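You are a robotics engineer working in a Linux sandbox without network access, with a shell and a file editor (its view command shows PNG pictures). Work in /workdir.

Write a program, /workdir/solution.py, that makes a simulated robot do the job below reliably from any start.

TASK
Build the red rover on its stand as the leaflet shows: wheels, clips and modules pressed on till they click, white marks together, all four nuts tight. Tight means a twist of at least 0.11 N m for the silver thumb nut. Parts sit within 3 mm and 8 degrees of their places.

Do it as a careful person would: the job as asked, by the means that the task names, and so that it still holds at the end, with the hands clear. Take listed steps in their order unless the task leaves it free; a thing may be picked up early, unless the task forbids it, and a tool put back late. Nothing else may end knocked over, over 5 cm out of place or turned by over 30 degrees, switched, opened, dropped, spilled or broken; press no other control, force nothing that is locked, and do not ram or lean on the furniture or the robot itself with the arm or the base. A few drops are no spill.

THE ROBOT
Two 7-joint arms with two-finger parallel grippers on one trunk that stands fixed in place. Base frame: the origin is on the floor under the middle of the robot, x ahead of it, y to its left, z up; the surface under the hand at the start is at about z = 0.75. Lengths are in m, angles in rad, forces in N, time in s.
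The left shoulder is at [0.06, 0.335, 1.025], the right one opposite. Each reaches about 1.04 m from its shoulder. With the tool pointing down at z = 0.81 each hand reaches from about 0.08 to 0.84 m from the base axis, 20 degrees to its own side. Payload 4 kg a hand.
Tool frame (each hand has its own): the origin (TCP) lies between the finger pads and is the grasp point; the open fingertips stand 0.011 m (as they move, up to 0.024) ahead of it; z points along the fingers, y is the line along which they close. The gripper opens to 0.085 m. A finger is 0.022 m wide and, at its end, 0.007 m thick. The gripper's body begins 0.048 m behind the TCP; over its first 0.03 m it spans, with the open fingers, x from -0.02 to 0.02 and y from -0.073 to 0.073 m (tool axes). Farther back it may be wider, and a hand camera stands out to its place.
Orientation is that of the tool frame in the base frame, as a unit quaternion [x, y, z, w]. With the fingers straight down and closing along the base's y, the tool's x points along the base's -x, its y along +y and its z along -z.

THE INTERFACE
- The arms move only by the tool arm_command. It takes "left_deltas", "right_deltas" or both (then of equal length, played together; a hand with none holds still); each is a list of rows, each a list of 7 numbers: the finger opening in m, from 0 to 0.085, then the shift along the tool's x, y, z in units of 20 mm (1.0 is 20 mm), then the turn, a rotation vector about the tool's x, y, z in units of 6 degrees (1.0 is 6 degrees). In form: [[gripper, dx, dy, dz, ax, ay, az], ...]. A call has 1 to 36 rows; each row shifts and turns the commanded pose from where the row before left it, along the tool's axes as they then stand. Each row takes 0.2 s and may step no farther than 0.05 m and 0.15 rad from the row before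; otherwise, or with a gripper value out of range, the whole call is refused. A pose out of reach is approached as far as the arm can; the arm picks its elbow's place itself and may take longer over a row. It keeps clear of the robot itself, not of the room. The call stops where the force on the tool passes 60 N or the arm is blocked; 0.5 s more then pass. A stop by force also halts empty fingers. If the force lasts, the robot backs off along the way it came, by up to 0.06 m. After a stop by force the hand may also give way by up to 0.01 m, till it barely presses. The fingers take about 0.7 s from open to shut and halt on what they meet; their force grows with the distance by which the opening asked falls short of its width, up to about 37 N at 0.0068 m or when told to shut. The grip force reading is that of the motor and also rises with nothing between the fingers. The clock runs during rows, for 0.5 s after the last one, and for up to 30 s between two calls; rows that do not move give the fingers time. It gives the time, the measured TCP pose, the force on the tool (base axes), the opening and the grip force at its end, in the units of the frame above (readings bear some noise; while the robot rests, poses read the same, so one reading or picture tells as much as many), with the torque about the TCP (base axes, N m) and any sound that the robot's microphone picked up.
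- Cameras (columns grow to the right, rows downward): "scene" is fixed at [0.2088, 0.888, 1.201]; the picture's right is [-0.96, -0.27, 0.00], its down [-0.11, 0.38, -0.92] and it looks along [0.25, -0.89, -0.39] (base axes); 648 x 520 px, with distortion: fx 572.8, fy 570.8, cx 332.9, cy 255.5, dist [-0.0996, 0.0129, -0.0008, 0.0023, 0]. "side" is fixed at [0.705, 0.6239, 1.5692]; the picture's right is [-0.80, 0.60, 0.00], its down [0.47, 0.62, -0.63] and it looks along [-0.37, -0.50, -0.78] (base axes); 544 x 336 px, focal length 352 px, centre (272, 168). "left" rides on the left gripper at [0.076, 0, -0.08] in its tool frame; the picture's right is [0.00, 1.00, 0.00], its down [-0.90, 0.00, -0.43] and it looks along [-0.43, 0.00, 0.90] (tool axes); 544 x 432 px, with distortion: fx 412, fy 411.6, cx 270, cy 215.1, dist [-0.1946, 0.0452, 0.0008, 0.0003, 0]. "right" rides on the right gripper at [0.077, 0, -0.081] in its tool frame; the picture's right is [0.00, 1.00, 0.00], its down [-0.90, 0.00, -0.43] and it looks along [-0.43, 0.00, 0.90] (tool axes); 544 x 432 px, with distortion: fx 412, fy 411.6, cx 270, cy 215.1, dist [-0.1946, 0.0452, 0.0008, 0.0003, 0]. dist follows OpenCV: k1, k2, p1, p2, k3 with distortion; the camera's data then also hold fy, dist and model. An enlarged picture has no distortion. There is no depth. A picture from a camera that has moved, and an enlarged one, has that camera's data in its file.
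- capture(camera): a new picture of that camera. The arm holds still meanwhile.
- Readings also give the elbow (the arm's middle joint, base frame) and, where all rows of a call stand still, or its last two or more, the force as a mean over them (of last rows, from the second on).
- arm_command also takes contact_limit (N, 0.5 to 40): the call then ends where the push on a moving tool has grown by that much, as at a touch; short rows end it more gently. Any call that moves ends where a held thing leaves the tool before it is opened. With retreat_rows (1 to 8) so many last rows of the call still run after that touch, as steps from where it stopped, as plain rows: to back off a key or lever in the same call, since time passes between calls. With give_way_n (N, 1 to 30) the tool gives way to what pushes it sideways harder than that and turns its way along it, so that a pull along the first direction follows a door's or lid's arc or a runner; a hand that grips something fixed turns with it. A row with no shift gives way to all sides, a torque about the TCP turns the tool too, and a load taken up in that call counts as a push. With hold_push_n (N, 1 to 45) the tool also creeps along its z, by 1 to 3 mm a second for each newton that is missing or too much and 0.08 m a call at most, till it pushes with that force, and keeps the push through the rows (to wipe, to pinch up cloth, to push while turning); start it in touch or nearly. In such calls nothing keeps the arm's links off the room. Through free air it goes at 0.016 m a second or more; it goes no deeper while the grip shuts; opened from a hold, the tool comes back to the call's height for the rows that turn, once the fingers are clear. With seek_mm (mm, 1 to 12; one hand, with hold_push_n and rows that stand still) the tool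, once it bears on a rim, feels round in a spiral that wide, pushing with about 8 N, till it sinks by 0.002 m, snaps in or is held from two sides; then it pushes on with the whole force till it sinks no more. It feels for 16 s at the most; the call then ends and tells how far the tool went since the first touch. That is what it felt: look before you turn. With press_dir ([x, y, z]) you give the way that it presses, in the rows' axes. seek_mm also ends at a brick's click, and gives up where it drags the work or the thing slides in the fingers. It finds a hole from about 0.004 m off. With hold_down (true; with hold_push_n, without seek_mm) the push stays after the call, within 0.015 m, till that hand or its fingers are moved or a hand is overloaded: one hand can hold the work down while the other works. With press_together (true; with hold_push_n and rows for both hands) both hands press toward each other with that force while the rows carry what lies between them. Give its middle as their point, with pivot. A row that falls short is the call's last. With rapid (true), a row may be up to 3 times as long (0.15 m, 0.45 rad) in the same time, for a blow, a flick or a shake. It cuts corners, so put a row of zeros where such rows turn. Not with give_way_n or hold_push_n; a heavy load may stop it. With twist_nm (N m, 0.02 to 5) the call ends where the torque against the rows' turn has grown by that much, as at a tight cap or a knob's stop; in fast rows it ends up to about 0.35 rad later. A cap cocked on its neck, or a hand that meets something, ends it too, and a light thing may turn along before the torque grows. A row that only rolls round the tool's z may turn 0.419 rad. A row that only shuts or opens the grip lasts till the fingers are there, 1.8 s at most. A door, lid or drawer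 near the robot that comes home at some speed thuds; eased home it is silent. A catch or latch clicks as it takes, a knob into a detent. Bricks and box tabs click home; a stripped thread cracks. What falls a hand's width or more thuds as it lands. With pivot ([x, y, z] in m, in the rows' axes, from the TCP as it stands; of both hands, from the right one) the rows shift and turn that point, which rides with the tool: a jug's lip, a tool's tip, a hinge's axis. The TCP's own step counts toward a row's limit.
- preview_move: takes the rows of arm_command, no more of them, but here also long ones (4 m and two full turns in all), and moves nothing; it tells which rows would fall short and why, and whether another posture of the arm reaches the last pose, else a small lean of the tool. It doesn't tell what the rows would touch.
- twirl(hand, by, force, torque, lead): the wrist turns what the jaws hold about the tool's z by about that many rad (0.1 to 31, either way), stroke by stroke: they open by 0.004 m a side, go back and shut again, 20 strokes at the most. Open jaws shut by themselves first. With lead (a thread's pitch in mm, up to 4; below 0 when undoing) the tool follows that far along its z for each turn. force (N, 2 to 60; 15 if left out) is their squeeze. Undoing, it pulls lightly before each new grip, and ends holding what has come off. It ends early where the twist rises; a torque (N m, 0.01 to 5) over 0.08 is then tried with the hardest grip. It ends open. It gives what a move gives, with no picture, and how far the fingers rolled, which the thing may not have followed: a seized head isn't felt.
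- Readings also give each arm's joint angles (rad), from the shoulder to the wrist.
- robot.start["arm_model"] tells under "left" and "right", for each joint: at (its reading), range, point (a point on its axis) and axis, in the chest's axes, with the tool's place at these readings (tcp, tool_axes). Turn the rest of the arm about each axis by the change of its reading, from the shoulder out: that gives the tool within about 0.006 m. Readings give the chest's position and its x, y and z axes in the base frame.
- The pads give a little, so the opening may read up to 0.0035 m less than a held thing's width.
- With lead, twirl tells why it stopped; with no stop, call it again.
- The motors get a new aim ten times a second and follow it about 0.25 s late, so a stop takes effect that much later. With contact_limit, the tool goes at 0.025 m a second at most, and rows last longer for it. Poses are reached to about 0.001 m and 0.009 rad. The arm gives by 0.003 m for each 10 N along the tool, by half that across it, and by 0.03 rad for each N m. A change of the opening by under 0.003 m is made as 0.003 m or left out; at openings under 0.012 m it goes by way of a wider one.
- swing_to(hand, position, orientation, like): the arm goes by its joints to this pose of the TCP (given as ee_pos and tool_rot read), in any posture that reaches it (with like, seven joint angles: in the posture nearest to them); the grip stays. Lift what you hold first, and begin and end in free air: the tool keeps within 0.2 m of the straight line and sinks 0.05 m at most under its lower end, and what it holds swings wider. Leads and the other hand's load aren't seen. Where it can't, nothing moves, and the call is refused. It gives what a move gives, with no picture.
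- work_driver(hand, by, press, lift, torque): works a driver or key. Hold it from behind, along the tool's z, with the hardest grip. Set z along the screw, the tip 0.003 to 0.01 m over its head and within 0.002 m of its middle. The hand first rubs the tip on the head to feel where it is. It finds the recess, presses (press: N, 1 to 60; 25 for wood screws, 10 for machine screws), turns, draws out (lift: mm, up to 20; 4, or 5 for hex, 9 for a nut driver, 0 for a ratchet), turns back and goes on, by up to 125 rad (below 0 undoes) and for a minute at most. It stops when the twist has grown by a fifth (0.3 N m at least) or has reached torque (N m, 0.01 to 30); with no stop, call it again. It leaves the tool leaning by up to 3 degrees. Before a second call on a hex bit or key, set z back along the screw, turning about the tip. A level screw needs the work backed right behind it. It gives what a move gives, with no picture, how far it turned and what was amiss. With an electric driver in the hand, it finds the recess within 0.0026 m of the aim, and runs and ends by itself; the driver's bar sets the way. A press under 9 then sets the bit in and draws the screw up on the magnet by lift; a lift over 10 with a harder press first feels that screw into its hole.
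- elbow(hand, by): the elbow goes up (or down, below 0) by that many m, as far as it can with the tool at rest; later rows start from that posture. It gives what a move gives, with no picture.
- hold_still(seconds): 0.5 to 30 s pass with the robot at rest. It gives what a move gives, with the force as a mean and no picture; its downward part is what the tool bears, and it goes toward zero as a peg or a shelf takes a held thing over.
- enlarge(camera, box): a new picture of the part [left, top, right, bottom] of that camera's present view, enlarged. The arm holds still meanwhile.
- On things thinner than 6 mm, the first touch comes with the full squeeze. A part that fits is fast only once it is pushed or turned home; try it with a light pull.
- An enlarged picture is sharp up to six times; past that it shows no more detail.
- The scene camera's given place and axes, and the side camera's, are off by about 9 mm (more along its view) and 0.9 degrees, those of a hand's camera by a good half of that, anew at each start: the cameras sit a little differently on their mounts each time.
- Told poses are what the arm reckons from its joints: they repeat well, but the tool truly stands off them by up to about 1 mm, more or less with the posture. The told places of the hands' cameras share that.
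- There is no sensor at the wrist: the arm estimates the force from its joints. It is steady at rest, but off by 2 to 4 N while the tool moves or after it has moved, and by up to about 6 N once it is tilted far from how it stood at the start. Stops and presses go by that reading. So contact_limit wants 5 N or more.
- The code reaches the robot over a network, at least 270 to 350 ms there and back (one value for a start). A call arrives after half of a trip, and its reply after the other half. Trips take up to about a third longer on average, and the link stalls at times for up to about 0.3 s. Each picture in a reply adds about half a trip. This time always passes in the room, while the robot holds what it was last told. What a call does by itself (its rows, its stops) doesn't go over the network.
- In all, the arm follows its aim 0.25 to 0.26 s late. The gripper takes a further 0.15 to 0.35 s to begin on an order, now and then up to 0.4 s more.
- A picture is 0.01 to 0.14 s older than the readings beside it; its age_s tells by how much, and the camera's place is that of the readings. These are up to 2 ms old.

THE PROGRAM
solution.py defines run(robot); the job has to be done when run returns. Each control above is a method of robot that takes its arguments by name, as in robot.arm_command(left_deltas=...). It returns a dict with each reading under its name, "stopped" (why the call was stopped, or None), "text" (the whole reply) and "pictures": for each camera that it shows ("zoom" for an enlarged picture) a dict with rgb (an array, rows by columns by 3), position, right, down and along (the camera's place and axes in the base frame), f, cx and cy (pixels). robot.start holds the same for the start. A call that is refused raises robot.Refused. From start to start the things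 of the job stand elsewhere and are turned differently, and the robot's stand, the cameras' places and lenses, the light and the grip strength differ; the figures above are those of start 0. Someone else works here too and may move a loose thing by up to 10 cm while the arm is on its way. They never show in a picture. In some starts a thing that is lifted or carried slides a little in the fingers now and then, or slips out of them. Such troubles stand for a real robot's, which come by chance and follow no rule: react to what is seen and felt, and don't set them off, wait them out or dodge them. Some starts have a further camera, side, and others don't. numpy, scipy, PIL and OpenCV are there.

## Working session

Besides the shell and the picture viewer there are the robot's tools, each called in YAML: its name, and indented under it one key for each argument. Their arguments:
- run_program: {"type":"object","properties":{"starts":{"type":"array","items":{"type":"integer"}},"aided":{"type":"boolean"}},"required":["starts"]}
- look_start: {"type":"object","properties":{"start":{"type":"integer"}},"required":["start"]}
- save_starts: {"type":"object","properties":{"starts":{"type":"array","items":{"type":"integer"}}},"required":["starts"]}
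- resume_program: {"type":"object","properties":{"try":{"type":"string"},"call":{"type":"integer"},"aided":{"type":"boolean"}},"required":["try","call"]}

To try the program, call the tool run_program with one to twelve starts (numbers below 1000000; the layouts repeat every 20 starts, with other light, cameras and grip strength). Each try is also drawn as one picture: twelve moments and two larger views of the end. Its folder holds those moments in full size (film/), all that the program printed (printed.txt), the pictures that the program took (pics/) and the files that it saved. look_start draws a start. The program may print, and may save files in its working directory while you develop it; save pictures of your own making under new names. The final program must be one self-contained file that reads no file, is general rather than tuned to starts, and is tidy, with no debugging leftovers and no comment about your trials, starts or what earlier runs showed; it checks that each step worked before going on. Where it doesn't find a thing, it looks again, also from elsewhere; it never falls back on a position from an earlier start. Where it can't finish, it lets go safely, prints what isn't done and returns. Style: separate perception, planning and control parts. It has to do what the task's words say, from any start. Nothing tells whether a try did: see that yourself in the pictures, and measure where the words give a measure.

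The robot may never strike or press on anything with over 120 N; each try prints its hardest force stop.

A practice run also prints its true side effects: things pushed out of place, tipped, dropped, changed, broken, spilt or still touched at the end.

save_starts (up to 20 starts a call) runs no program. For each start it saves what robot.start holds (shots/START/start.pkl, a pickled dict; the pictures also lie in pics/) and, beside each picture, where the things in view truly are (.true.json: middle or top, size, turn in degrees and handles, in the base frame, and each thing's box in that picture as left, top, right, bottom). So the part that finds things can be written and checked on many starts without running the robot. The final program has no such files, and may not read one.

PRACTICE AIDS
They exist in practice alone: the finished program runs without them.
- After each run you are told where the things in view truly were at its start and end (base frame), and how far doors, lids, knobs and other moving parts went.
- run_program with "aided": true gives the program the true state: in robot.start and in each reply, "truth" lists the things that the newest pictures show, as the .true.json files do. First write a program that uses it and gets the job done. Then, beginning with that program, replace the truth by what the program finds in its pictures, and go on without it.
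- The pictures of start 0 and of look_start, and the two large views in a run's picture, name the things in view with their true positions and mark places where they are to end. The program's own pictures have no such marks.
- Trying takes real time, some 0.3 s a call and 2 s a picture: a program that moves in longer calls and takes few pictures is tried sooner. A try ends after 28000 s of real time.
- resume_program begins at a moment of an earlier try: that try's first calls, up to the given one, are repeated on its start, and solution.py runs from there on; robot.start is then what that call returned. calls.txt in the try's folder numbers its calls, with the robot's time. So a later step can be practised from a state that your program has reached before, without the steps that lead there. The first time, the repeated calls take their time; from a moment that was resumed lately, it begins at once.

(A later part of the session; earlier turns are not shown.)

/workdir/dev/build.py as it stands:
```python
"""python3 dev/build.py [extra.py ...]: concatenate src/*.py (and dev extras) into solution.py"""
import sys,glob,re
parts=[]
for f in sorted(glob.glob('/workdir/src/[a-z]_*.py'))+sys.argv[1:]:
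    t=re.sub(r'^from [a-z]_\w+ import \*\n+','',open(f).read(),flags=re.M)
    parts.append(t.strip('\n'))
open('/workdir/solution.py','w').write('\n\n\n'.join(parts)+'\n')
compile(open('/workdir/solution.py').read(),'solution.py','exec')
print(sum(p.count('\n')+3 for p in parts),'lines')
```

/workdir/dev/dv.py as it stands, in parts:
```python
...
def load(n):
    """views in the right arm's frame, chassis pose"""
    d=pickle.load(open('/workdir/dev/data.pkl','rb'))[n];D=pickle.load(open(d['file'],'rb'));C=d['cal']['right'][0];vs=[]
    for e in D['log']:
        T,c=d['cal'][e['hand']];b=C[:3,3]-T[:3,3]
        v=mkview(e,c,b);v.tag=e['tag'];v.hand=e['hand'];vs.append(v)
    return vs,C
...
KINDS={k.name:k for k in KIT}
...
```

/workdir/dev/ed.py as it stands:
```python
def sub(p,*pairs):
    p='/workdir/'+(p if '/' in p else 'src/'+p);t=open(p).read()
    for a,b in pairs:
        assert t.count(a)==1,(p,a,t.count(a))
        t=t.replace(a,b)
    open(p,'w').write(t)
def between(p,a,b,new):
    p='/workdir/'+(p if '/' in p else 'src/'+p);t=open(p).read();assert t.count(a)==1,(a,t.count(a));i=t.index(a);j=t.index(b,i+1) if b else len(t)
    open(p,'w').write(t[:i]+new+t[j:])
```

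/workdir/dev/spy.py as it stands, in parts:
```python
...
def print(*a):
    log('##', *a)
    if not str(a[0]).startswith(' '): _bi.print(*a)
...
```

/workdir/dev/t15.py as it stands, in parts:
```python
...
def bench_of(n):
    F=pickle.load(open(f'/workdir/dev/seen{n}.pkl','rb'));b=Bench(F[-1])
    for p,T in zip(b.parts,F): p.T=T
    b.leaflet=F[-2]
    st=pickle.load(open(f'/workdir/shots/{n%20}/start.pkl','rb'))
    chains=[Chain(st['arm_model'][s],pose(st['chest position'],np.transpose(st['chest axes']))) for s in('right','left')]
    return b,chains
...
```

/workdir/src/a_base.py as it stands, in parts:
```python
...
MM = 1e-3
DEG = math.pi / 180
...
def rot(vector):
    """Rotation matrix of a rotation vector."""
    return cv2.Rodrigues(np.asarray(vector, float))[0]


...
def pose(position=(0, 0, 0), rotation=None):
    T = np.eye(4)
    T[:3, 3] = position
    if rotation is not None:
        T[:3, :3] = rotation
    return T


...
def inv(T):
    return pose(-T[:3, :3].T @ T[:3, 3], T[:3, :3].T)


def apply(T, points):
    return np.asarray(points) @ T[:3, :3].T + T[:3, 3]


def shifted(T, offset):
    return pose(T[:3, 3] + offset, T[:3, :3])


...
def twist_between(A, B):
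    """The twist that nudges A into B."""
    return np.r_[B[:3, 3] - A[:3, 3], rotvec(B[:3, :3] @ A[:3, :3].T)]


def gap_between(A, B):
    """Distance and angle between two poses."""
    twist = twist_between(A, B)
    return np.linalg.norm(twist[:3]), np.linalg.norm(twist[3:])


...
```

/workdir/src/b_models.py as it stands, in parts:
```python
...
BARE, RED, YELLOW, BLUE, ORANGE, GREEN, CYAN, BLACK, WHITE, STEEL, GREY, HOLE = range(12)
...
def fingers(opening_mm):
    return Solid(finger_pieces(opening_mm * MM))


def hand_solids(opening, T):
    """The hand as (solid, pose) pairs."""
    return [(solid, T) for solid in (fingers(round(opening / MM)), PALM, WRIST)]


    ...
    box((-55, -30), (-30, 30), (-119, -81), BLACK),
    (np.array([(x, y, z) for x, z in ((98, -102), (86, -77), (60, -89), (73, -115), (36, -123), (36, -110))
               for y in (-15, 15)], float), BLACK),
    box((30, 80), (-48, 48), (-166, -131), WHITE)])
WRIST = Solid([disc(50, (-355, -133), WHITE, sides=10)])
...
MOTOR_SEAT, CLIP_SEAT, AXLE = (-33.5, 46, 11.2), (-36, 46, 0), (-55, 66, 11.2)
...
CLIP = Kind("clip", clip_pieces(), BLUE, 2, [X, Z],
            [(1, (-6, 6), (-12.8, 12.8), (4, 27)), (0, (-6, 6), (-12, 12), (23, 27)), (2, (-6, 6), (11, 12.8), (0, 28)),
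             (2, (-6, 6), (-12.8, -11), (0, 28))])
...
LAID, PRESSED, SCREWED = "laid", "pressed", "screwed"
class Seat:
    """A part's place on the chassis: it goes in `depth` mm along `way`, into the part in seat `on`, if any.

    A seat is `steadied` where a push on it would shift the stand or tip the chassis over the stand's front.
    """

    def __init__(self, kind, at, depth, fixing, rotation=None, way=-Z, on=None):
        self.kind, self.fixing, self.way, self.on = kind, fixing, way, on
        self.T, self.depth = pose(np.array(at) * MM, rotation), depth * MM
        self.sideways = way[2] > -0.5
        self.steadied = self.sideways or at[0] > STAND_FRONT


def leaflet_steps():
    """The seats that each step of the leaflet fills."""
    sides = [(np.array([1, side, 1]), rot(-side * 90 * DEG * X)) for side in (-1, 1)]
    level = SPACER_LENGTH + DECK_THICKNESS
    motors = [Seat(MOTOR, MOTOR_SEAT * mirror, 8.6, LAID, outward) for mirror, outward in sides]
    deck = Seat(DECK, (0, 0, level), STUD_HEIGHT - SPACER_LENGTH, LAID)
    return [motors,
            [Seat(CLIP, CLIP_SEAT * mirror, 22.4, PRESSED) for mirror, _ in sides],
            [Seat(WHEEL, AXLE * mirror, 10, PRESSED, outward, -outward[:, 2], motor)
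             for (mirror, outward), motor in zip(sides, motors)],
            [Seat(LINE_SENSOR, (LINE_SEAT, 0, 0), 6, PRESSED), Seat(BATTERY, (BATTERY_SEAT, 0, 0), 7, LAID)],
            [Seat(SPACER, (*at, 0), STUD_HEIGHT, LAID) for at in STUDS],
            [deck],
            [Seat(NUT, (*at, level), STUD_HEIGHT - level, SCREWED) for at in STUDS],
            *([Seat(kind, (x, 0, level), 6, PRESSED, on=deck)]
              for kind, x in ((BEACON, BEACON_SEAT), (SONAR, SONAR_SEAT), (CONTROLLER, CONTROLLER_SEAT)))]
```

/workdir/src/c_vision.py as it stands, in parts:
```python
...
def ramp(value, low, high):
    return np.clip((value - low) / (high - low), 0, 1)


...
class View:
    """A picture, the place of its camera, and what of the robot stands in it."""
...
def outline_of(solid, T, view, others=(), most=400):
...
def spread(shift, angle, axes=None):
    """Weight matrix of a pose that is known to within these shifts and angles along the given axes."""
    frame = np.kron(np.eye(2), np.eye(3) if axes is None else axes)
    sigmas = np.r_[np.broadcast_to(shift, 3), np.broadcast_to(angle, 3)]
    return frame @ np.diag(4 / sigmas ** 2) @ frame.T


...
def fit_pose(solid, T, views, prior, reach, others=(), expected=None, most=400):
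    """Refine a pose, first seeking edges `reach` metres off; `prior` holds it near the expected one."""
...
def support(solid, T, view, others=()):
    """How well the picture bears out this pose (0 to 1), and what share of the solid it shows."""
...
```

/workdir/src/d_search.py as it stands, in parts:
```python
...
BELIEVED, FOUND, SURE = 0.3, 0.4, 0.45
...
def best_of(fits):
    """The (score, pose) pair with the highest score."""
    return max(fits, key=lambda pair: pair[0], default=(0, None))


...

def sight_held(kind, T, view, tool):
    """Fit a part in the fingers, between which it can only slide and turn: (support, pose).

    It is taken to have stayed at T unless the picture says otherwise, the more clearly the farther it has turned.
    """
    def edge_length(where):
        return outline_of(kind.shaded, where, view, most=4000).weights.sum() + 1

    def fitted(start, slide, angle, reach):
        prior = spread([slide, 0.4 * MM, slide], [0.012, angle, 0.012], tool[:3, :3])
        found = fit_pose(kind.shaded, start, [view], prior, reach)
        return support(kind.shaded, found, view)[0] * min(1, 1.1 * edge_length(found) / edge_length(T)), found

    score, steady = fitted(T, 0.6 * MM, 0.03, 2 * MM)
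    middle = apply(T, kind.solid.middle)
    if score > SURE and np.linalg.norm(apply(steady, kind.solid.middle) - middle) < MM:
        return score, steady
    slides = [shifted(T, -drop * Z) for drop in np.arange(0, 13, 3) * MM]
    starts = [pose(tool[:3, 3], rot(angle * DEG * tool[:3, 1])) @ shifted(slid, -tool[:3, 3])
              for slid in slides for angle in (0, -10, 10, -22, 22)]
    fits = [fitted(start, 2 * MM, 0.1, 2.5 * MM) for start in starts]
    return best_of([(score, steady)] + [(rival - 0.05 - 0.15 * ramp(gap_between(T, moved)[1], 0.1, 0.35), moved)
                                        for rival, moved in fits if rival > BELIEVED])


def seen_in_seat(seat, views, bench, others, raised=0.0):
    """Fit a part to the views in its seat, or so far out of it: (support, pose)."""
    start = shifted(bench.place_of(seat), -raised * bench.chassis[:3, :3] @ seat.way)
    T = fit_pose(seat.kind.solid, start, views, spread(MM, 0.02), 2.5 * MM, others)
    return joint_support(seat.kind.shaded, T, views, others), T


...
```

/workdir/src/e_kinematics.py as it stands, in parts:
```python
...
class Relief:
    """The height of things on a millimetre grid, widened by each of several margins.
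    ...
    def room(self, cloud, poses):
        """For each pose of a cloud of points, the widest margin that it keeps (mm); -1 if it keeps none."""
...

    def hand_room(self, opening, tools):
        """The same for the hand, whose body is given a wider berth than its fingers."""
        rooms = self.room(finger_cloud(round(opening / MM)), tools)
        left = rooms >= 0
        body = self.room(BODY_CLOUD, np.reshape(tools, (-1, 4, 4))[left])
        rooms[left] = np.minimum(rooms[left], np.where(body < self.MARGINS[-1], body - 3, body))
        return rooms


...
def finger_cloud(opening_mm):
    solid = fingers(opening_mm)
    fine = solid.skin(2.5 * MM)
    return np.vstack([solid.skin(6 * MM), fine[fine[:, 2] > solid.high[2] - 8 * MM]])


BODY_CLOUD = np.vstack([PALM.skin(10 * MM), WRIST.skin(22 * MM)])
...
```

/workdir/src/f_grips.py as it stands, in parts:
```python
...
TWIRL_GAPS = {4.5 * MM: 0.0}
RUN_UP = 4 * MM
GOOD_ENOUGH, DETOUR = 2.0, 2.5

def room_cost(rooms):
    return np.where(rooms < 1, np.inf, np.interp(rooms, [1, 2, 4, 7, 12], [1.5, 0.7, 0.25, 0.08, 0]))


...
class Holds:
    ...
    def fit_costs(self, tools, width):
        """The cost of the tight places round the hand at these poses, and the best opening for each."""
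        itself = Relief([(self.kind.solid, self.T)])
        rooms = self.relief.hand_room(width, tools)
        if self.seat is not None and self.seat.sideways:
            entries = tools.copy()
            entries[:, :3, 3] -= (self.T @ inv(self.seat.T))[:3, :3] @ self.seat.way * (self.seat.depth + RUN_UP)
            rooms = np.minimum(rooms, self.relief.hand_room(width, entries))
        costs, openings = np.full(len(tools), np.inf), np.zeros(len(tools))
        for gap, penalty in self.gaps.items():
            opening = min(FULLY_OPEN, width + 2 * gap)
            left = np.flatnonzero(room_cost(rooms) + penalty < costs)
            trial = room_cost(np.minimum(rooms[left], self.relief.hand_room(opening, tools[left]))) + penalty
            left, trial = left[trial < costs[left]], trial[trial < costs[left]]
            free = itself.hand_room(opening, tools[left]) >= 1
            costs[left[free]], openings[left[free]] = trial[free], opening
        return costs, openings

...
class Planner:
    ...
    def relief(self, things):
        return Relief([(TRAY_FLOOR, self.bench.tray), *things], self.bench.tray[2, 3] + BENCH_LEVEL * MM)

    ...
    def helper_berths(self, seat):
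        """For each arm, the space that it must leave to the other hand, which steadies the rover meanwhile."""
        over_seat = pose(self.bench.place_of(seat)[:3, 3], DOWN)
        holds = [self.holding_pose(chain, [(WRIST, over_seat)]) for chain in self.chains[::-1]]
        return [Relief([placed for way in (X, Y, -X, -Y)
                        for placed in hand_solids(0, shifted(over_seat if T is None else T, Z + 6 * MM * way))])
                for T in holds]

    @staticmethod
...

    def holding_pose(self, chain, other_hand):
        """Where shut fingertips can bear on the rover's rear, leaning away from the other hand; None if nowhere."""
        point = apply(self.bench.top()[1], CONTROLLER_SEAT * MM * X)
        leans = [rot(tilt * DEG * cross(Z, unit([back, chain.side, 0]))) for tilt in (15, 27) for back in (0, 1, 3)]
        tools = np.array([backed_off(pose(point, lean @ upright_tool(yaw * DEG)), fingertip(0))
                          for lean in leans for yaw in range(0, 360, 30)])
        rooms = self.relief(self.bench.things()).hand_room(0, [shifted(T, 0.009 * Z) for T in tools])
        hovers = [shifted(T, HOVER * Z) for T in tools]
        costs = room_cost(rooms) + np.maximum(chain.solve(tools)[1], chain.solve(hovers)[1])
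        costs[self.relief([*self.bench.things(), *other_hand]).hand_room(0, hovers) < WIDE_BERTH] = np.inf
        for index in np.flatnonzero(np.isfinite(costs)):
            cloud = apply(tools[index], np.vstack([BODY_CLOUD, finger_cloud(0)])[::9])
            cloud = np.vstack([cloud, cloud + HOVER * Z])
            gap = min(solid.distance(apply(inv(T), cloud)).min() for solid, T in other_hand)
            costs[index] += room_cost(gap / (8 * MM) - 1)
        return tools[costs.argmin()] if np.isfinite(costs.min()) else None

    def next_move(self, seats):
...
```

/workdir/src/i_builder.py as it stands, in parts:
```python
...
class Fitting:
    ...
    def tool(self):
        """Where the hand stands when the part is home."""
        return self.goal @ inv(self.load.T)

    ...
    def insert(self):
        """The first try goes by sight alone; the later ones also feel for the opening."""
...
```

```bash
cd /workdir && grep -n "===\|##\|holder\|REFUSED" runs/024_start31/log.txt | sed -n '/spacer seat .86. 48/,$p' | cut -c1-150 | head -60; grep -B2 "REFUSED" runs/02[124]*/log.txt | grep holder | cut -c1-120
```

```text
602:=== spacer seat [86. 48.  0.] L cost 0.8 w13 open[25. 21.] 0>0 from [622.7 336.6 797.3] to [423.4 -77.7 822.7] (9s)
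613:   holder z [-2.5  0.8 -9.7] x [ 4.9  8.7 -0.5] gap 34
614:533 swing_to right REFUSED it found no way there; nothing moved
616:535 swing_to right REFUSED it found no way there; nothing moved
618:537 swing_to right REFUSED it found no way there; nothing moved
626:## Trying again: swing_to was refused for the right arm: it found no way there; nothing moved.
627:   holder z [ 0.  -2.6 -9.7] x [10. -0.  0.] gap 46
628:   holder z [-2.5  0.8 -9.7] x [ 8.4  5.1 -1.7] gap 62
629:=== spacer seat [86. 48.  0.] L cost 0.8 w13 open[25. 21.] 0>0 from [623.8 337.2 797.2] to [423.4 -77.7 822.7] (5s)
642:   holder z [-2.5  0.8 -9.7] x [ 4.9  8.7 -0.5] gap 34
643:556 swing_to right REFUSED it found no way there; nothing moved
645:558 swing_to right REFUSED it found no way there; nothing moved
647:560 swing_to right REFUSED it found no way there; nothing moved
649:## DROP spacer end [623.4 337.5 821.6]
653:## Trying again: swing_to was refused for the right arm: it found no way there; nothing moved.
664:   holder z [ 0.  -2.6 -9.7] x [10. -0.  0.] gap 46
665:   holder z [-2.5  0.8 -9.7] x [ 8.4  5.1 -1.7] gap 62
666:=== spacer seat [86. 48.  0.] L cost 0.8 w13 open[25. 21.] 0>0 from [623.5 337.1 755.3] to [423.3 -77.7 780.7] (5s)
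677:   holder z [-2.5  0.8 -9.7] x [ -0.1 -10.   -0.8] gap 41
678:586 swing_to right REFUSED it found no way there; nothing moved
680:588 swing_to right REFUSED it found no way there; nothing moved
682:590 swing_to right REFUSED it found no way there; nothing moved
690:## Trying again: swing_to was refused for the right arm: it found no way there; nothing moved.
691:   holder z [ 0.  -2.6 -9.7] x [10. -0.  0.] gap 46
692:   holder z [-2.5  0.8 -9.7] x [ 8.4  5.1 -1.7] gap 62
693:=== spacer seat [86. 48.  0.] L cost 0.8 w13 open[25. 21.] 0>0 from [622.8 337.6 755. ] to [423.3 -77.7 780.7] (6s)
706:   holder z [-2.5  0.8 -9.7] x [ 8.4  5.1 -1.7] gap 38
707:609 swing_to right REFUSED it found no way there; nothing moved
709:611 swing_to right REFUSED it found no way there; nothing moved
711:613 swing_to right REFUSED it found no way there; nothing moved
719:## Trying again: swing_to was refused for the right arm: it found no way there; nothing moved.
720:   holder z [ 0.  -2.6 -9.7] x [10. -0.  0.] gap 46
721:   holder z [-2.5  0.8 -9.7] x [ 8.4  5.1 -1.7] gap 62
722:=== spacer seat [86. 48.  0.] L cost 1.4 w13 open[25. 21.] 30v>30v from [622.9 337.1 797.5] to [423.4 -77.7 822.7] (7s)
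728:## Trying again: the spacer is not where it was.
737:   holder z [ 0.  -2.6 -9.7] x [10. -0.  0.] gap 46
738:   holder z [-2.5  0.8 -9.7] x [ 8.4  5.1 -1.7] gap 62
739:=== spacer seat [86. 48.  0.] L cost 1.4 w13 open[25. 21.] 30v>30v from [622.4 337.1 797.3] to [423.4 -77.7 822.7] (9s)
750:   holder z [-2.5  0.8 -9.7] x [ 8.3 -4.9 -2.5] gap 39
775:=== deck seat [ 0.  0. 46.] R cost 0.1 w14 open[26. 22.] 6>0 from [ 507.2 -442.4  767.3] to [509.3 -29.6 826.7] (1s)
805:=== nut seat [-86. -48.  46.] L cost 1.7 w22 open[34. 31.] 0>0 from [502.8 262.8 755.4] to [595.2  18.6 826.7] (0s)
831:   holder z [-3.2 -3.2 -8.9] x [ 5.2 -8.5  1.2] gap 72
832:   holder z [ 0.   2.6 -9.7] x [10. -0. -0.] gap 46
833:=== nut seat [ 86. -48.  46.] L cost 0.9 w22 open[34. 31.] 0>0 from [493.3 444.  750.3] to [423.2  18.3 826.8] (0s)
845:   holder z [-3.2  3.2 -8.9] x [ 8.5  5.2 -1.2] gap 58
868:   holder z [ 0.  -2.6 -9.7] x [10. -0.  0.] gap 46
869:   holder z [-3.2  3.2 -8.9] x [ 8.5  5.2 -1.2] gap 62
870:=== nut seat [86. 48. 46.] L cost 0.9 w22 open[34. 31.] 0>0 from [679.4 311.  750.4] to [423.4 -77.7 826.7] (0s)
882:   holder z [-3.2  3.2 -8.9] x [5.2 8.5 1.2] gap 45
904:=== nut seat [-86.  48.  46.] L cost 2.5 w22 open[34. 31.] 0>0 from [400.5 284.5 755.3] to [595.4 -77.4 826.7] (0s)
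930:=== beacon seat [42.  0. 46.] R cost 2.8 w20 open[32. 28.] 45^>45v from [ 570.8 -182.   765.5] to [467.3 -29.6 826.7] (0s)
963:   holder z [-3.2 -3.2 -8.9] x [ 8.5 -5.2 -1.2] gap 69
964:   holder z [-3.2  3.2 -8.9] x [ 8.5  5.2 -1.2] gap 68
965:=== sonar seat [83.  0. 46.] R cost 4.8 w44 open[56. 49.] 45v>45^ from [ 330.6 -324.   755.4] to [428.  -30.7 826.8] (1s)
977:   holder z [ 0.  -2.6 -9.7] x [10. -0.  0.] gap 75
1007:=== controller seat [-52.   0.  46.] R cost 2.4 w44 open[56. 52.] 0>0 from [ 517.4 -231.5  755.2] to [564.7 -31.8 826.7] (0s)
1039:## The rover is built.
runs/024_start31/log.txt-   holder z [-2.5  0.8 -9.7] x [ 4.9  8.7 -0.5] gap 34
runs/024_start31/log.txt-   holder z [-2.5  0.8 -9.7] x [ 4.9  8.7 -0.5] gap 34
runs/024_start31/log.txt-   holder z [-2.5  0.8 -9.7] x [ -0.1 -10.   -0.8] gap 41
runs/024_start31/log.txt-   holder z [-2.5  0.8 -9.7] x [ 8.4  5.1 -1.7] gap 38
```

```bash
cd /workdir && grep -n "^53[2-7] \|^532\b" runs/024_start31/calls.txt | cut -c1-420; head -c 600 runs/024_start31/calls.txt; ls runs/024_start31/film | head -20
```

```text
532:532 1295.1 s swing_to
533:533 1297.2 s hold_still
534:534 1300.4 s swing_to
535:535 1301.7 s hold_still
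536:536 1302.0 s capture
537:537 1304.8 s arm_command
1 9.8 s swing_to
2 12.6 s swing_to
3 13.9 s hold_still
4 14.2 s capture
5 21.1 s swing_to
6 22.4 s hold_still
7 22.7 s capture
8 28.1 s swing_to
9 29.4 s hold_still
10 29.7 s capture
11 33.2 s swing_to
12 34.5 s hold_still
13 34.8 s capture
14 43.4 s swing_to
15 44.7 s hold_still
16 45.0 s capture
17 47.3 s swing_to
18 48.7 s hold_still
19 49.0 s capture
20 51.3 s swing_to
21 52.6 s hold_still
22 52.9 s capture
23 62.5 s swing_to
24 63.8 s hold_still
25 64.2 s capture
26 80.1 s swing_to
27 81.5 s hold_still
28 81.8 s capture
29 84.0 s swing_to
30 85.3 s hold_still
31 85.7 s capture
32 88.6 s s00_0s.png
01_49s.png
02_113s.png
03_180s.png
04_307s.png
05_445s.png
06_693s.png
07_971s.png
08_1277s.png
09_1491s.png
10_1741s.png
11_1961s.png
```

```bash
cd /workdir && cp -r src dev/src_ctx8 && cat dev/ed.py && cat > /tmp/ed1.py <<'EOF'
import sys;sys.path.insert(0,'/workdir/dev')
from ed import *
# A: camera notch, overrun
sub('b_models.py',("""    (np.array([(x, y, z) for x, z in ((98, -102), (86, -77), (60, -89), (73, -115), (36, -123), (36, -110))
               for y in (-15, 15)], float), BLACK),""","""    (np.array([(x, y, z) for x, z in ((98, -102), (86, -77), (20, -77), (20, -123), (73, -117))
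               for y in (-17, 17)], float), BLACK),"""),
("""    A seat is `steadied` where a push on it would shift the stand or tip the chassis over the stand's front.
    \"\"\"

    def __init__(self, kind, at, depth, fixing, rotation=None, way=-Z, on=None):
        self.kind, self.fixing, self.way, self.on = kind, fixing, way, on
""","""    A seat is `steadied` where a push on it would shift the stand or tip the chassis over the stand's front.
    Where feeling round for the opening would lever a motor out, it is tried along the axes `beside` instead.
    \"\"\"

    def __init__(self, kind, at, depth, fixing, rotation=None, way=-Z, on=None, beside=()):
        self.kind, self.fixing, self.way, self.on, self.beside = kind, fixing, way, on, beside
"""),
("Seat(CLIP, CLIP_SEAT * mirror, 22.4, PRESSED)","Seat(CLIP, CLIP_SEAT * mirror, 22.4, PRESSED, beside=[X])"),
("outward, -outward[:, 2], motor)","outward, -outward[:, 2], motor, beside=[Z, X])"))
sub('e_kinematics.py',("""    def hand_room(self, opening, tools):
        \"\"\"The same for the hand, whose body is given a wider berth than its fingers.\"\"\"
        rooms = self.room(finger_cloud(round(opening / MM)), tools)
        left = rooms >= 0
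        body = self.room(BODY_CLOUD, np.reshape(tools, (-1, 4, 4))[left])
        rooms[left] = np.minimum(rooms[left], np.where(body < self.MARGINS[-1], body - 3, body))
""","""    def body_room(self, tools):
        \"\"\"The same for the hand's body, which is given a wider berth.\"\"\"
        rooms = self.room(BODY_CLOUD, tools)
        return np.where(rooms < self.MARGINS[-1], rooms - 3, rooms)

    def hand_room(self, opening, tools):
        rooms = self.room(finger_cloud(round(opening / MM)), tools)
        left = rooms >= 0
        rooms[left] = np.minimum(rooms[left], self.body_room(np.reshape(tools, (-1, 4, 4))[left]))
"""))
sub('f_grips.py',("RUN_UP = 4 * MM\n","RUN_UP, OVERTRAVEL = 4 * MM, 10 * MM\n"),
("""        if self.seat is not None and self.seat.sideways:
            entries = tools.copy()
            entries[:, :3, 3] -= (self.T @ inv(self.seat.T))[:3, :3] @ self.seat.way * (self.seat.depth + RUN_UP)
            rooms = np.minimum(rooms, self.relief.hand_room(width, entries))
""","""        if self.seat is not None and self.seat.fixing == PRESSED:
            way = (self.T @ inv(self.seat.T))[:3, :3] @ self.seat.way
            rooms = np.minimum(rooms, self.relief.hand_room(width, pose(-way * (self.seat.depth + RUN_UP)) @ tools)
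                               if self.seat.sideways else self.relief.body_room(pose(way * OVERTRAVEL) @ tools))
"""),
("""        holds = [self.holding_pose(chain, [(WRIST, over_seat)]) for chain in self.chains[::-1]]
        return [Relief([placed for way in (X, Y, -X, -Y)
                        for placed in hand_solids(0, shifted(over_seat if T is None else T, Z + 6 * MM * way))])
                for T in holds]
""","""        holds = [[*self.holding_poses(chain, [(WRIST, over_seat)]), over_seat][0] for chain in self.chains[::-1]]
        return [Relief([placed for way in (X, Y, -X, -Y) for placed in hand_solids(0, shifted(T, Z + 6 * MM * way))])
                for T in holds]
"""),
("""    def holding_pose(self, chain, other_hand):
        \"\"\"Where shut fingertips can bear on the rover's rear, leaning away from the other hand; None if nowhere.\"\"\"
""","""    def holding_poses(self, chain, other_hand):
        \"\"\"Where shut fingertips can bear on the rover's rear: the best pose for each way to lean from the other hand.\"\"\"
"""),
("""            costs[index] += room_cost(gap / (8 * MM) - 1)
        return tools[costs.argmin()] if np.isfinite(costs.min()) else None
""","""            costs[index] += room_cost(gap / (8 * MM) - 1) + ramp(gap, 50 * MM, 30 * MM)
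        tools, costs = tools.reshape(len(leans), -1, 4, 4), costs.reshape(len(leans), -1)
        return [tools[lean, costs[lean].argmin()] for lean in np.argsort(costs.min(1)) if np.isfinite(costs[lean].min())]
"""))
EOF
python3 /tmp/ed1.py && grep -n "def pose\|def shifted\|def nudged\|def turn\|def gap_between" -A7 src/a_base.py | head -70
```

```text
def sub(p,*pairs):
    p='/workdir/'+(p if '/' in p else 'src/'+p);t=open(p).read()
    for a,b in pairs:
        assert t.count(a)==1,(p,a,t.count(a))
        t=t.replace(a,b)
    open(p,'w').write(t)
def between(p,a,b,new):
    p='/workdir/'+(p if '/' in p else 'src/'+p);t=open(p).read();assert t.count(a)==1,(a,t.count(a));i=t.index(a);j=t.index(b,i+1) if b else len(t)
    open(p,'w').write(t[:i]+new+t[j:])
37:def pose(position=(0, 0, 0), rotation=None):
38-    T = np.eye(4)
39-    T[:3, 3] = position
40-    if rotation is not None:
41-        T[:3, :3] = rotation
42-    return T
43-
44-
45:def turn(vector):
46-    return pose(rotation=rot(vector))
47-
48-
49-def inv(T):
50-    return pose(-T[:3, :3].T @ T[:3, 3], T[:3, :3].T)
51-
52-
--
57:def shifted(T, offset):
58-    return pose(T[:3, 3] + offset, T[:3, :3])
59-
60-
61:def nudged(T, twist):
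62-    """T shifted by twist[:3] and turned about its own origin by twist[3:], both in outer axes."""
63-    return pose(T[:3, 3] + twist[:3], rot(twist[3:]) @ T[:3, :3])
64-
65-
66-def twist_between(A, B):
67-    """The twist that nudges A into B."""
68-    return np.r_[B[:3, 3] - A[:3, 3], rotvec(B[:3, :3] @ A[:3, :3].T)]
--
71:def gap_between(A, B):
72-    """Distance and angle between two poses."""
73-    twist = twist_between(A, B)
74-    return np.linalg.norm(twist[:3]), np.linalg.norm(twist[3:])
75-
76-
77-def heading(T):
78-    return math.atan2(T[1, 0], T[0, 0])
```

```bash
cd /workdir && cat > /tmp/ed2.py <<'EOF'
import sys;sys.path.insert(0,'/workdir/dev')
from ed import *
between('d_search.py','def sight_held(','def seen_in_seat(','''def sight_held(kind, T, view, tool, width):
    """Fit a part in the fingers, between which it can only slide and turn: (support, pose).

    It is taken to have stayed at T unless the picture says otherwise, the more clearly
    the more it has turned or gone sideways rather than sunk.
    """
    pads = [(fingers(round(width / MM) - 2), tool)]

    def edge_length(where):
        return outline_of(kind.shaded, where, view, pads, most=4000).weights.sum() + 1

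    def moved(where):
        return apply(where, kind.solid.middle) - apply(T, kind.solid.middle)

    def fitted(start, slide, sink, angle, reach):
        prior = spread([1, 0.4 * MM, 1], [0.012, angle, 0.012], tool[:3, :3]) + spread([slide, slide, sink], 1)
        found = fit_pose(kind.shaded, start, [view], prior, reach, pads)
        return support(kind.shaded, found, view, pads)[0] * min(1, 1.1 * edge_length(found) / edge_length(T)), found

    def doubt(where):
        return 0.04 + 0.1 * ramp(np.linalg.norm(moved(where)[:2]), MM, 3 * MM) + 0.1 * ramp(gap_between(T, where)[1], 0.05, 0.3)

    score, steady = fitted(T, 0.6 * MM, 0.6 * MM, 0.03, 2 * MM)
    if score > SURE and np.linalg.norm(moved(steady)) < MM:
        return score, steady
    slides = [shifted(T, -drop * Z) for drop in np.arange(0, 13, 3) * MM]
    turns = [pose(tool[:3, 3], rot(angle * DEG * tool[:3, 1])) @ pose(-tool[:3, 3]) for angle in (0, -10, 10, -22, 22)]
    fits = [fitted(slid, 0.5 * MM, 2 * MM, 0.03, 2.5 * MM) for slid in slides]
    fits += [fitted(turned @ slid, 2 * MM, 2 * MM, 0.1, 2.5 * MM) for slid in slides for turned in turns]
    return best_of([(score, steady)] + [(rival - doubt(found), found) for rival, found in fits if rival > BELIEVED])


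''')
EOF
python3 /tmp/ed2.py && python3 dev/build.py && cd dev && cat > t44.py <<'EOF'
from dv import *
H=pickle.load(open('held.pkl','rb'));k0=int(sys.argv[1]);res={}
for i,(run,n,d,items) in enumerate(H):
    if i%2!=k0: continue
    v=View.__new__(View);v.__dict__.update(d);v.rgb=cv2.imdecode(d['rgb'],1);w,tool=d['blockers'][0];v.blockers=[(fingers(w),tool)]
    k=KINDS[items[0][0]];A,B=items[0][1],items[1][1]
    s,T=sight_held(k,A,v,tool,w*MM);res[i]=(s,T)
    def desc(B):
        return ((apply(B,k.solid.middle)-apply(A,k.solid.middle))/MM).round(1),round(twist_between(A,B)[3:]@tool[:3,1]/DEG,1)
    (s0,a0),(s1,a1)=desc(B),desc(T)
    if max(np.linalg.norm(s0),np.linalg.norm(s1))>1.3 or max(abs(a0),abs(a1))>2.3: print(run[:3],run[9:],n,k.name,'%.2f'%s,s1,a1,'   was',s0,a0,'tilt %.0f'%(math.acos(-tool[2,2])/DEG),'^' if tool[2,0]>0 else 'v',flush=True)
pickle.dump(res,open(f'held_res{k0}.pkl','wb'))
EOF
export OMP_NUM_THREADS=1; (python3 t44.py 0 > /tmp/h0.txt &  python3 t44.py 1 > /tmp/h1.txt; wait); sort /tmp/h0.txt /tmp/h1.txt
```

```text
2552 lines
021 18 147 clip 0.53 [-0.1  4.3 -1.6] -13.2    was [-0.2  4.3 -1.6] -13.0 tilt 15 ^
021 18 511 deck 0.50 [-1.2  0.  -1.4] -0.2    was [-1.2  0.  -1.4] -0.2 tilt 0 v
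022 32 129 motor 0.53 [ 0.1  1.1 -1.4] -2.3    was [ 0.1  1.2 -1.4] -2.3 tilt 60 v
022 32 78 motor 0.57 [-0.1 -0.3  0.1] -3.1    was [-0.1 -0.3  0.1] -3.2 tilt 45 v
022 33 443 spacer 0.44 [ 0.1 -0.  -0.1] -0.3    was [ 1.7 -0.1 -1.7] 0.8 tilt 15 v
022 35 142 motor 0.56 [-0.  -0.3 -2.5] -4.6    was [-0.  -0.3 -2.6] -4.5 tilt 15 v
022 36 430 spacer 0.37 [0.  0.  0.1] -0.3    was [-0.   0.7  1.1] -1.1 tilt 1 ^
022 37 120 motor 0.41 [ 0.1  1.4 -0.6] -0.3    was [-0.   3.2 -0.5] -1.9 tilt 60 v
022 37 540 deck 0.61 [-0.   0.  -5.1] -0.3    was [-0.2 -0.  -5.3] -0.4 tilt 0 v
022 37 729 sonar 0.58 [ 0.1 -0.1 -4.6] -0.0    was [ 0.2  0.2 -4.1] -0.1 tilt 0 v
022 42 103 motor 0.50 [-1.1  0.4 -2.7] -0.3    was [-1.2 -0.1 -2.9] -0.7 tilt 30 v
022 42 400 spacer 0.46 [ 0.  -0.1  0. ] -0.2    was [-0.   9.6 -2.1] -22.2 tilt 15 ^
022 42 448 spacer 0.42 [ 0.  -0.1  0. ] -0.2    was [ 0.  10.  -2.1] -23.1 tilt 15 ^
024 32 123 motor 0.55 [ 0.3 -0.3 -4.4] 1.1    was [ 0.   0.2 -5.2] 1.0 tilt 0 ^
024 32 333 wheel 0.54 [-0.  -0.6  0.1] -3.4    was [-0.  -0.6  0.1] -3.4 tilt 45 v
024 35 180 motor 0.62 [ 0.2 -0.  -2.4] -1.1    was [-0.  -0.1 -2.8] -1.4 tilt 0 ^
024 35 289 clip 0.13 [ 5.8 -9.5 -9.3] -12.0    was [ 5.9 -9.4 -8.8] -12.3 tilt 45 ^
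024 35 434 clip 0.37 [ -0.1   0.  -13.7] 0.2    was [ -0.1   0.  -14. ] 0.2 tilt 30 ^
024 35 547 clip 0.49 [ 0.3 -0.   3.2] -1.4    was [-0.3  0.   2.7] -2.0 tilt 0 v
024 37 100 motor 0.60 [ 0.2  0.  -1.9] -1.1    was [-0.1  0.1 -2.2] -1.4 tilt 0 v
024 37 366 battery 0.56 [ 0.5 -1.2 -5. ] -1.3    was [ 0.4 -1.1 -5. ] -1.3 tilt 1 ^
024 39 244 clip 0.56 [-0.  -0.2 -0. ] -0.2    was [-2.7 -0.1 -2. ] -3.7 tilt 0 v
024 41 502 deck 0.48 [-0.5  0.  -0.9] -0.0    was [-0.9  0.  -1.5] -0.2 tilt 0 ^
024 41 78 motor 0.57 [ 0.  -0.2 -1.8] 1.1    was [ 0.  -0.3 -1.8] 1.0 tilt 45 v
024 42 356 spacer 0.46 [0.  0.1 0.1] -0.5    was [ 0.  -0.9  1.5] -1.7 tilt 0 v
024 43 270 beacon 0.84 [ 0.3 -1.4  0.9] 0.1    was [ 0.2 -1.4  0.9] 0.1 tilt 0 ^
024 43 507 spacer 0.45 [-0.  -0.1  0.1] 0.4    was [-0.5 -1.9  3.1] 7.2 tilt 45 ^
```

```bash
cd /workdir && wc -l src/*.py
```

```text
   232 src/a_base.py
   310 src/b_models.py
   352 src/c_vision.py
   458 src/d_search.py
   192 src/e_kinematics.py
   329 src/f_grips.py
   153 src/g_arm.py
   143 src/h_scout.py
   389 src/i_builder.py
  2558 total
```

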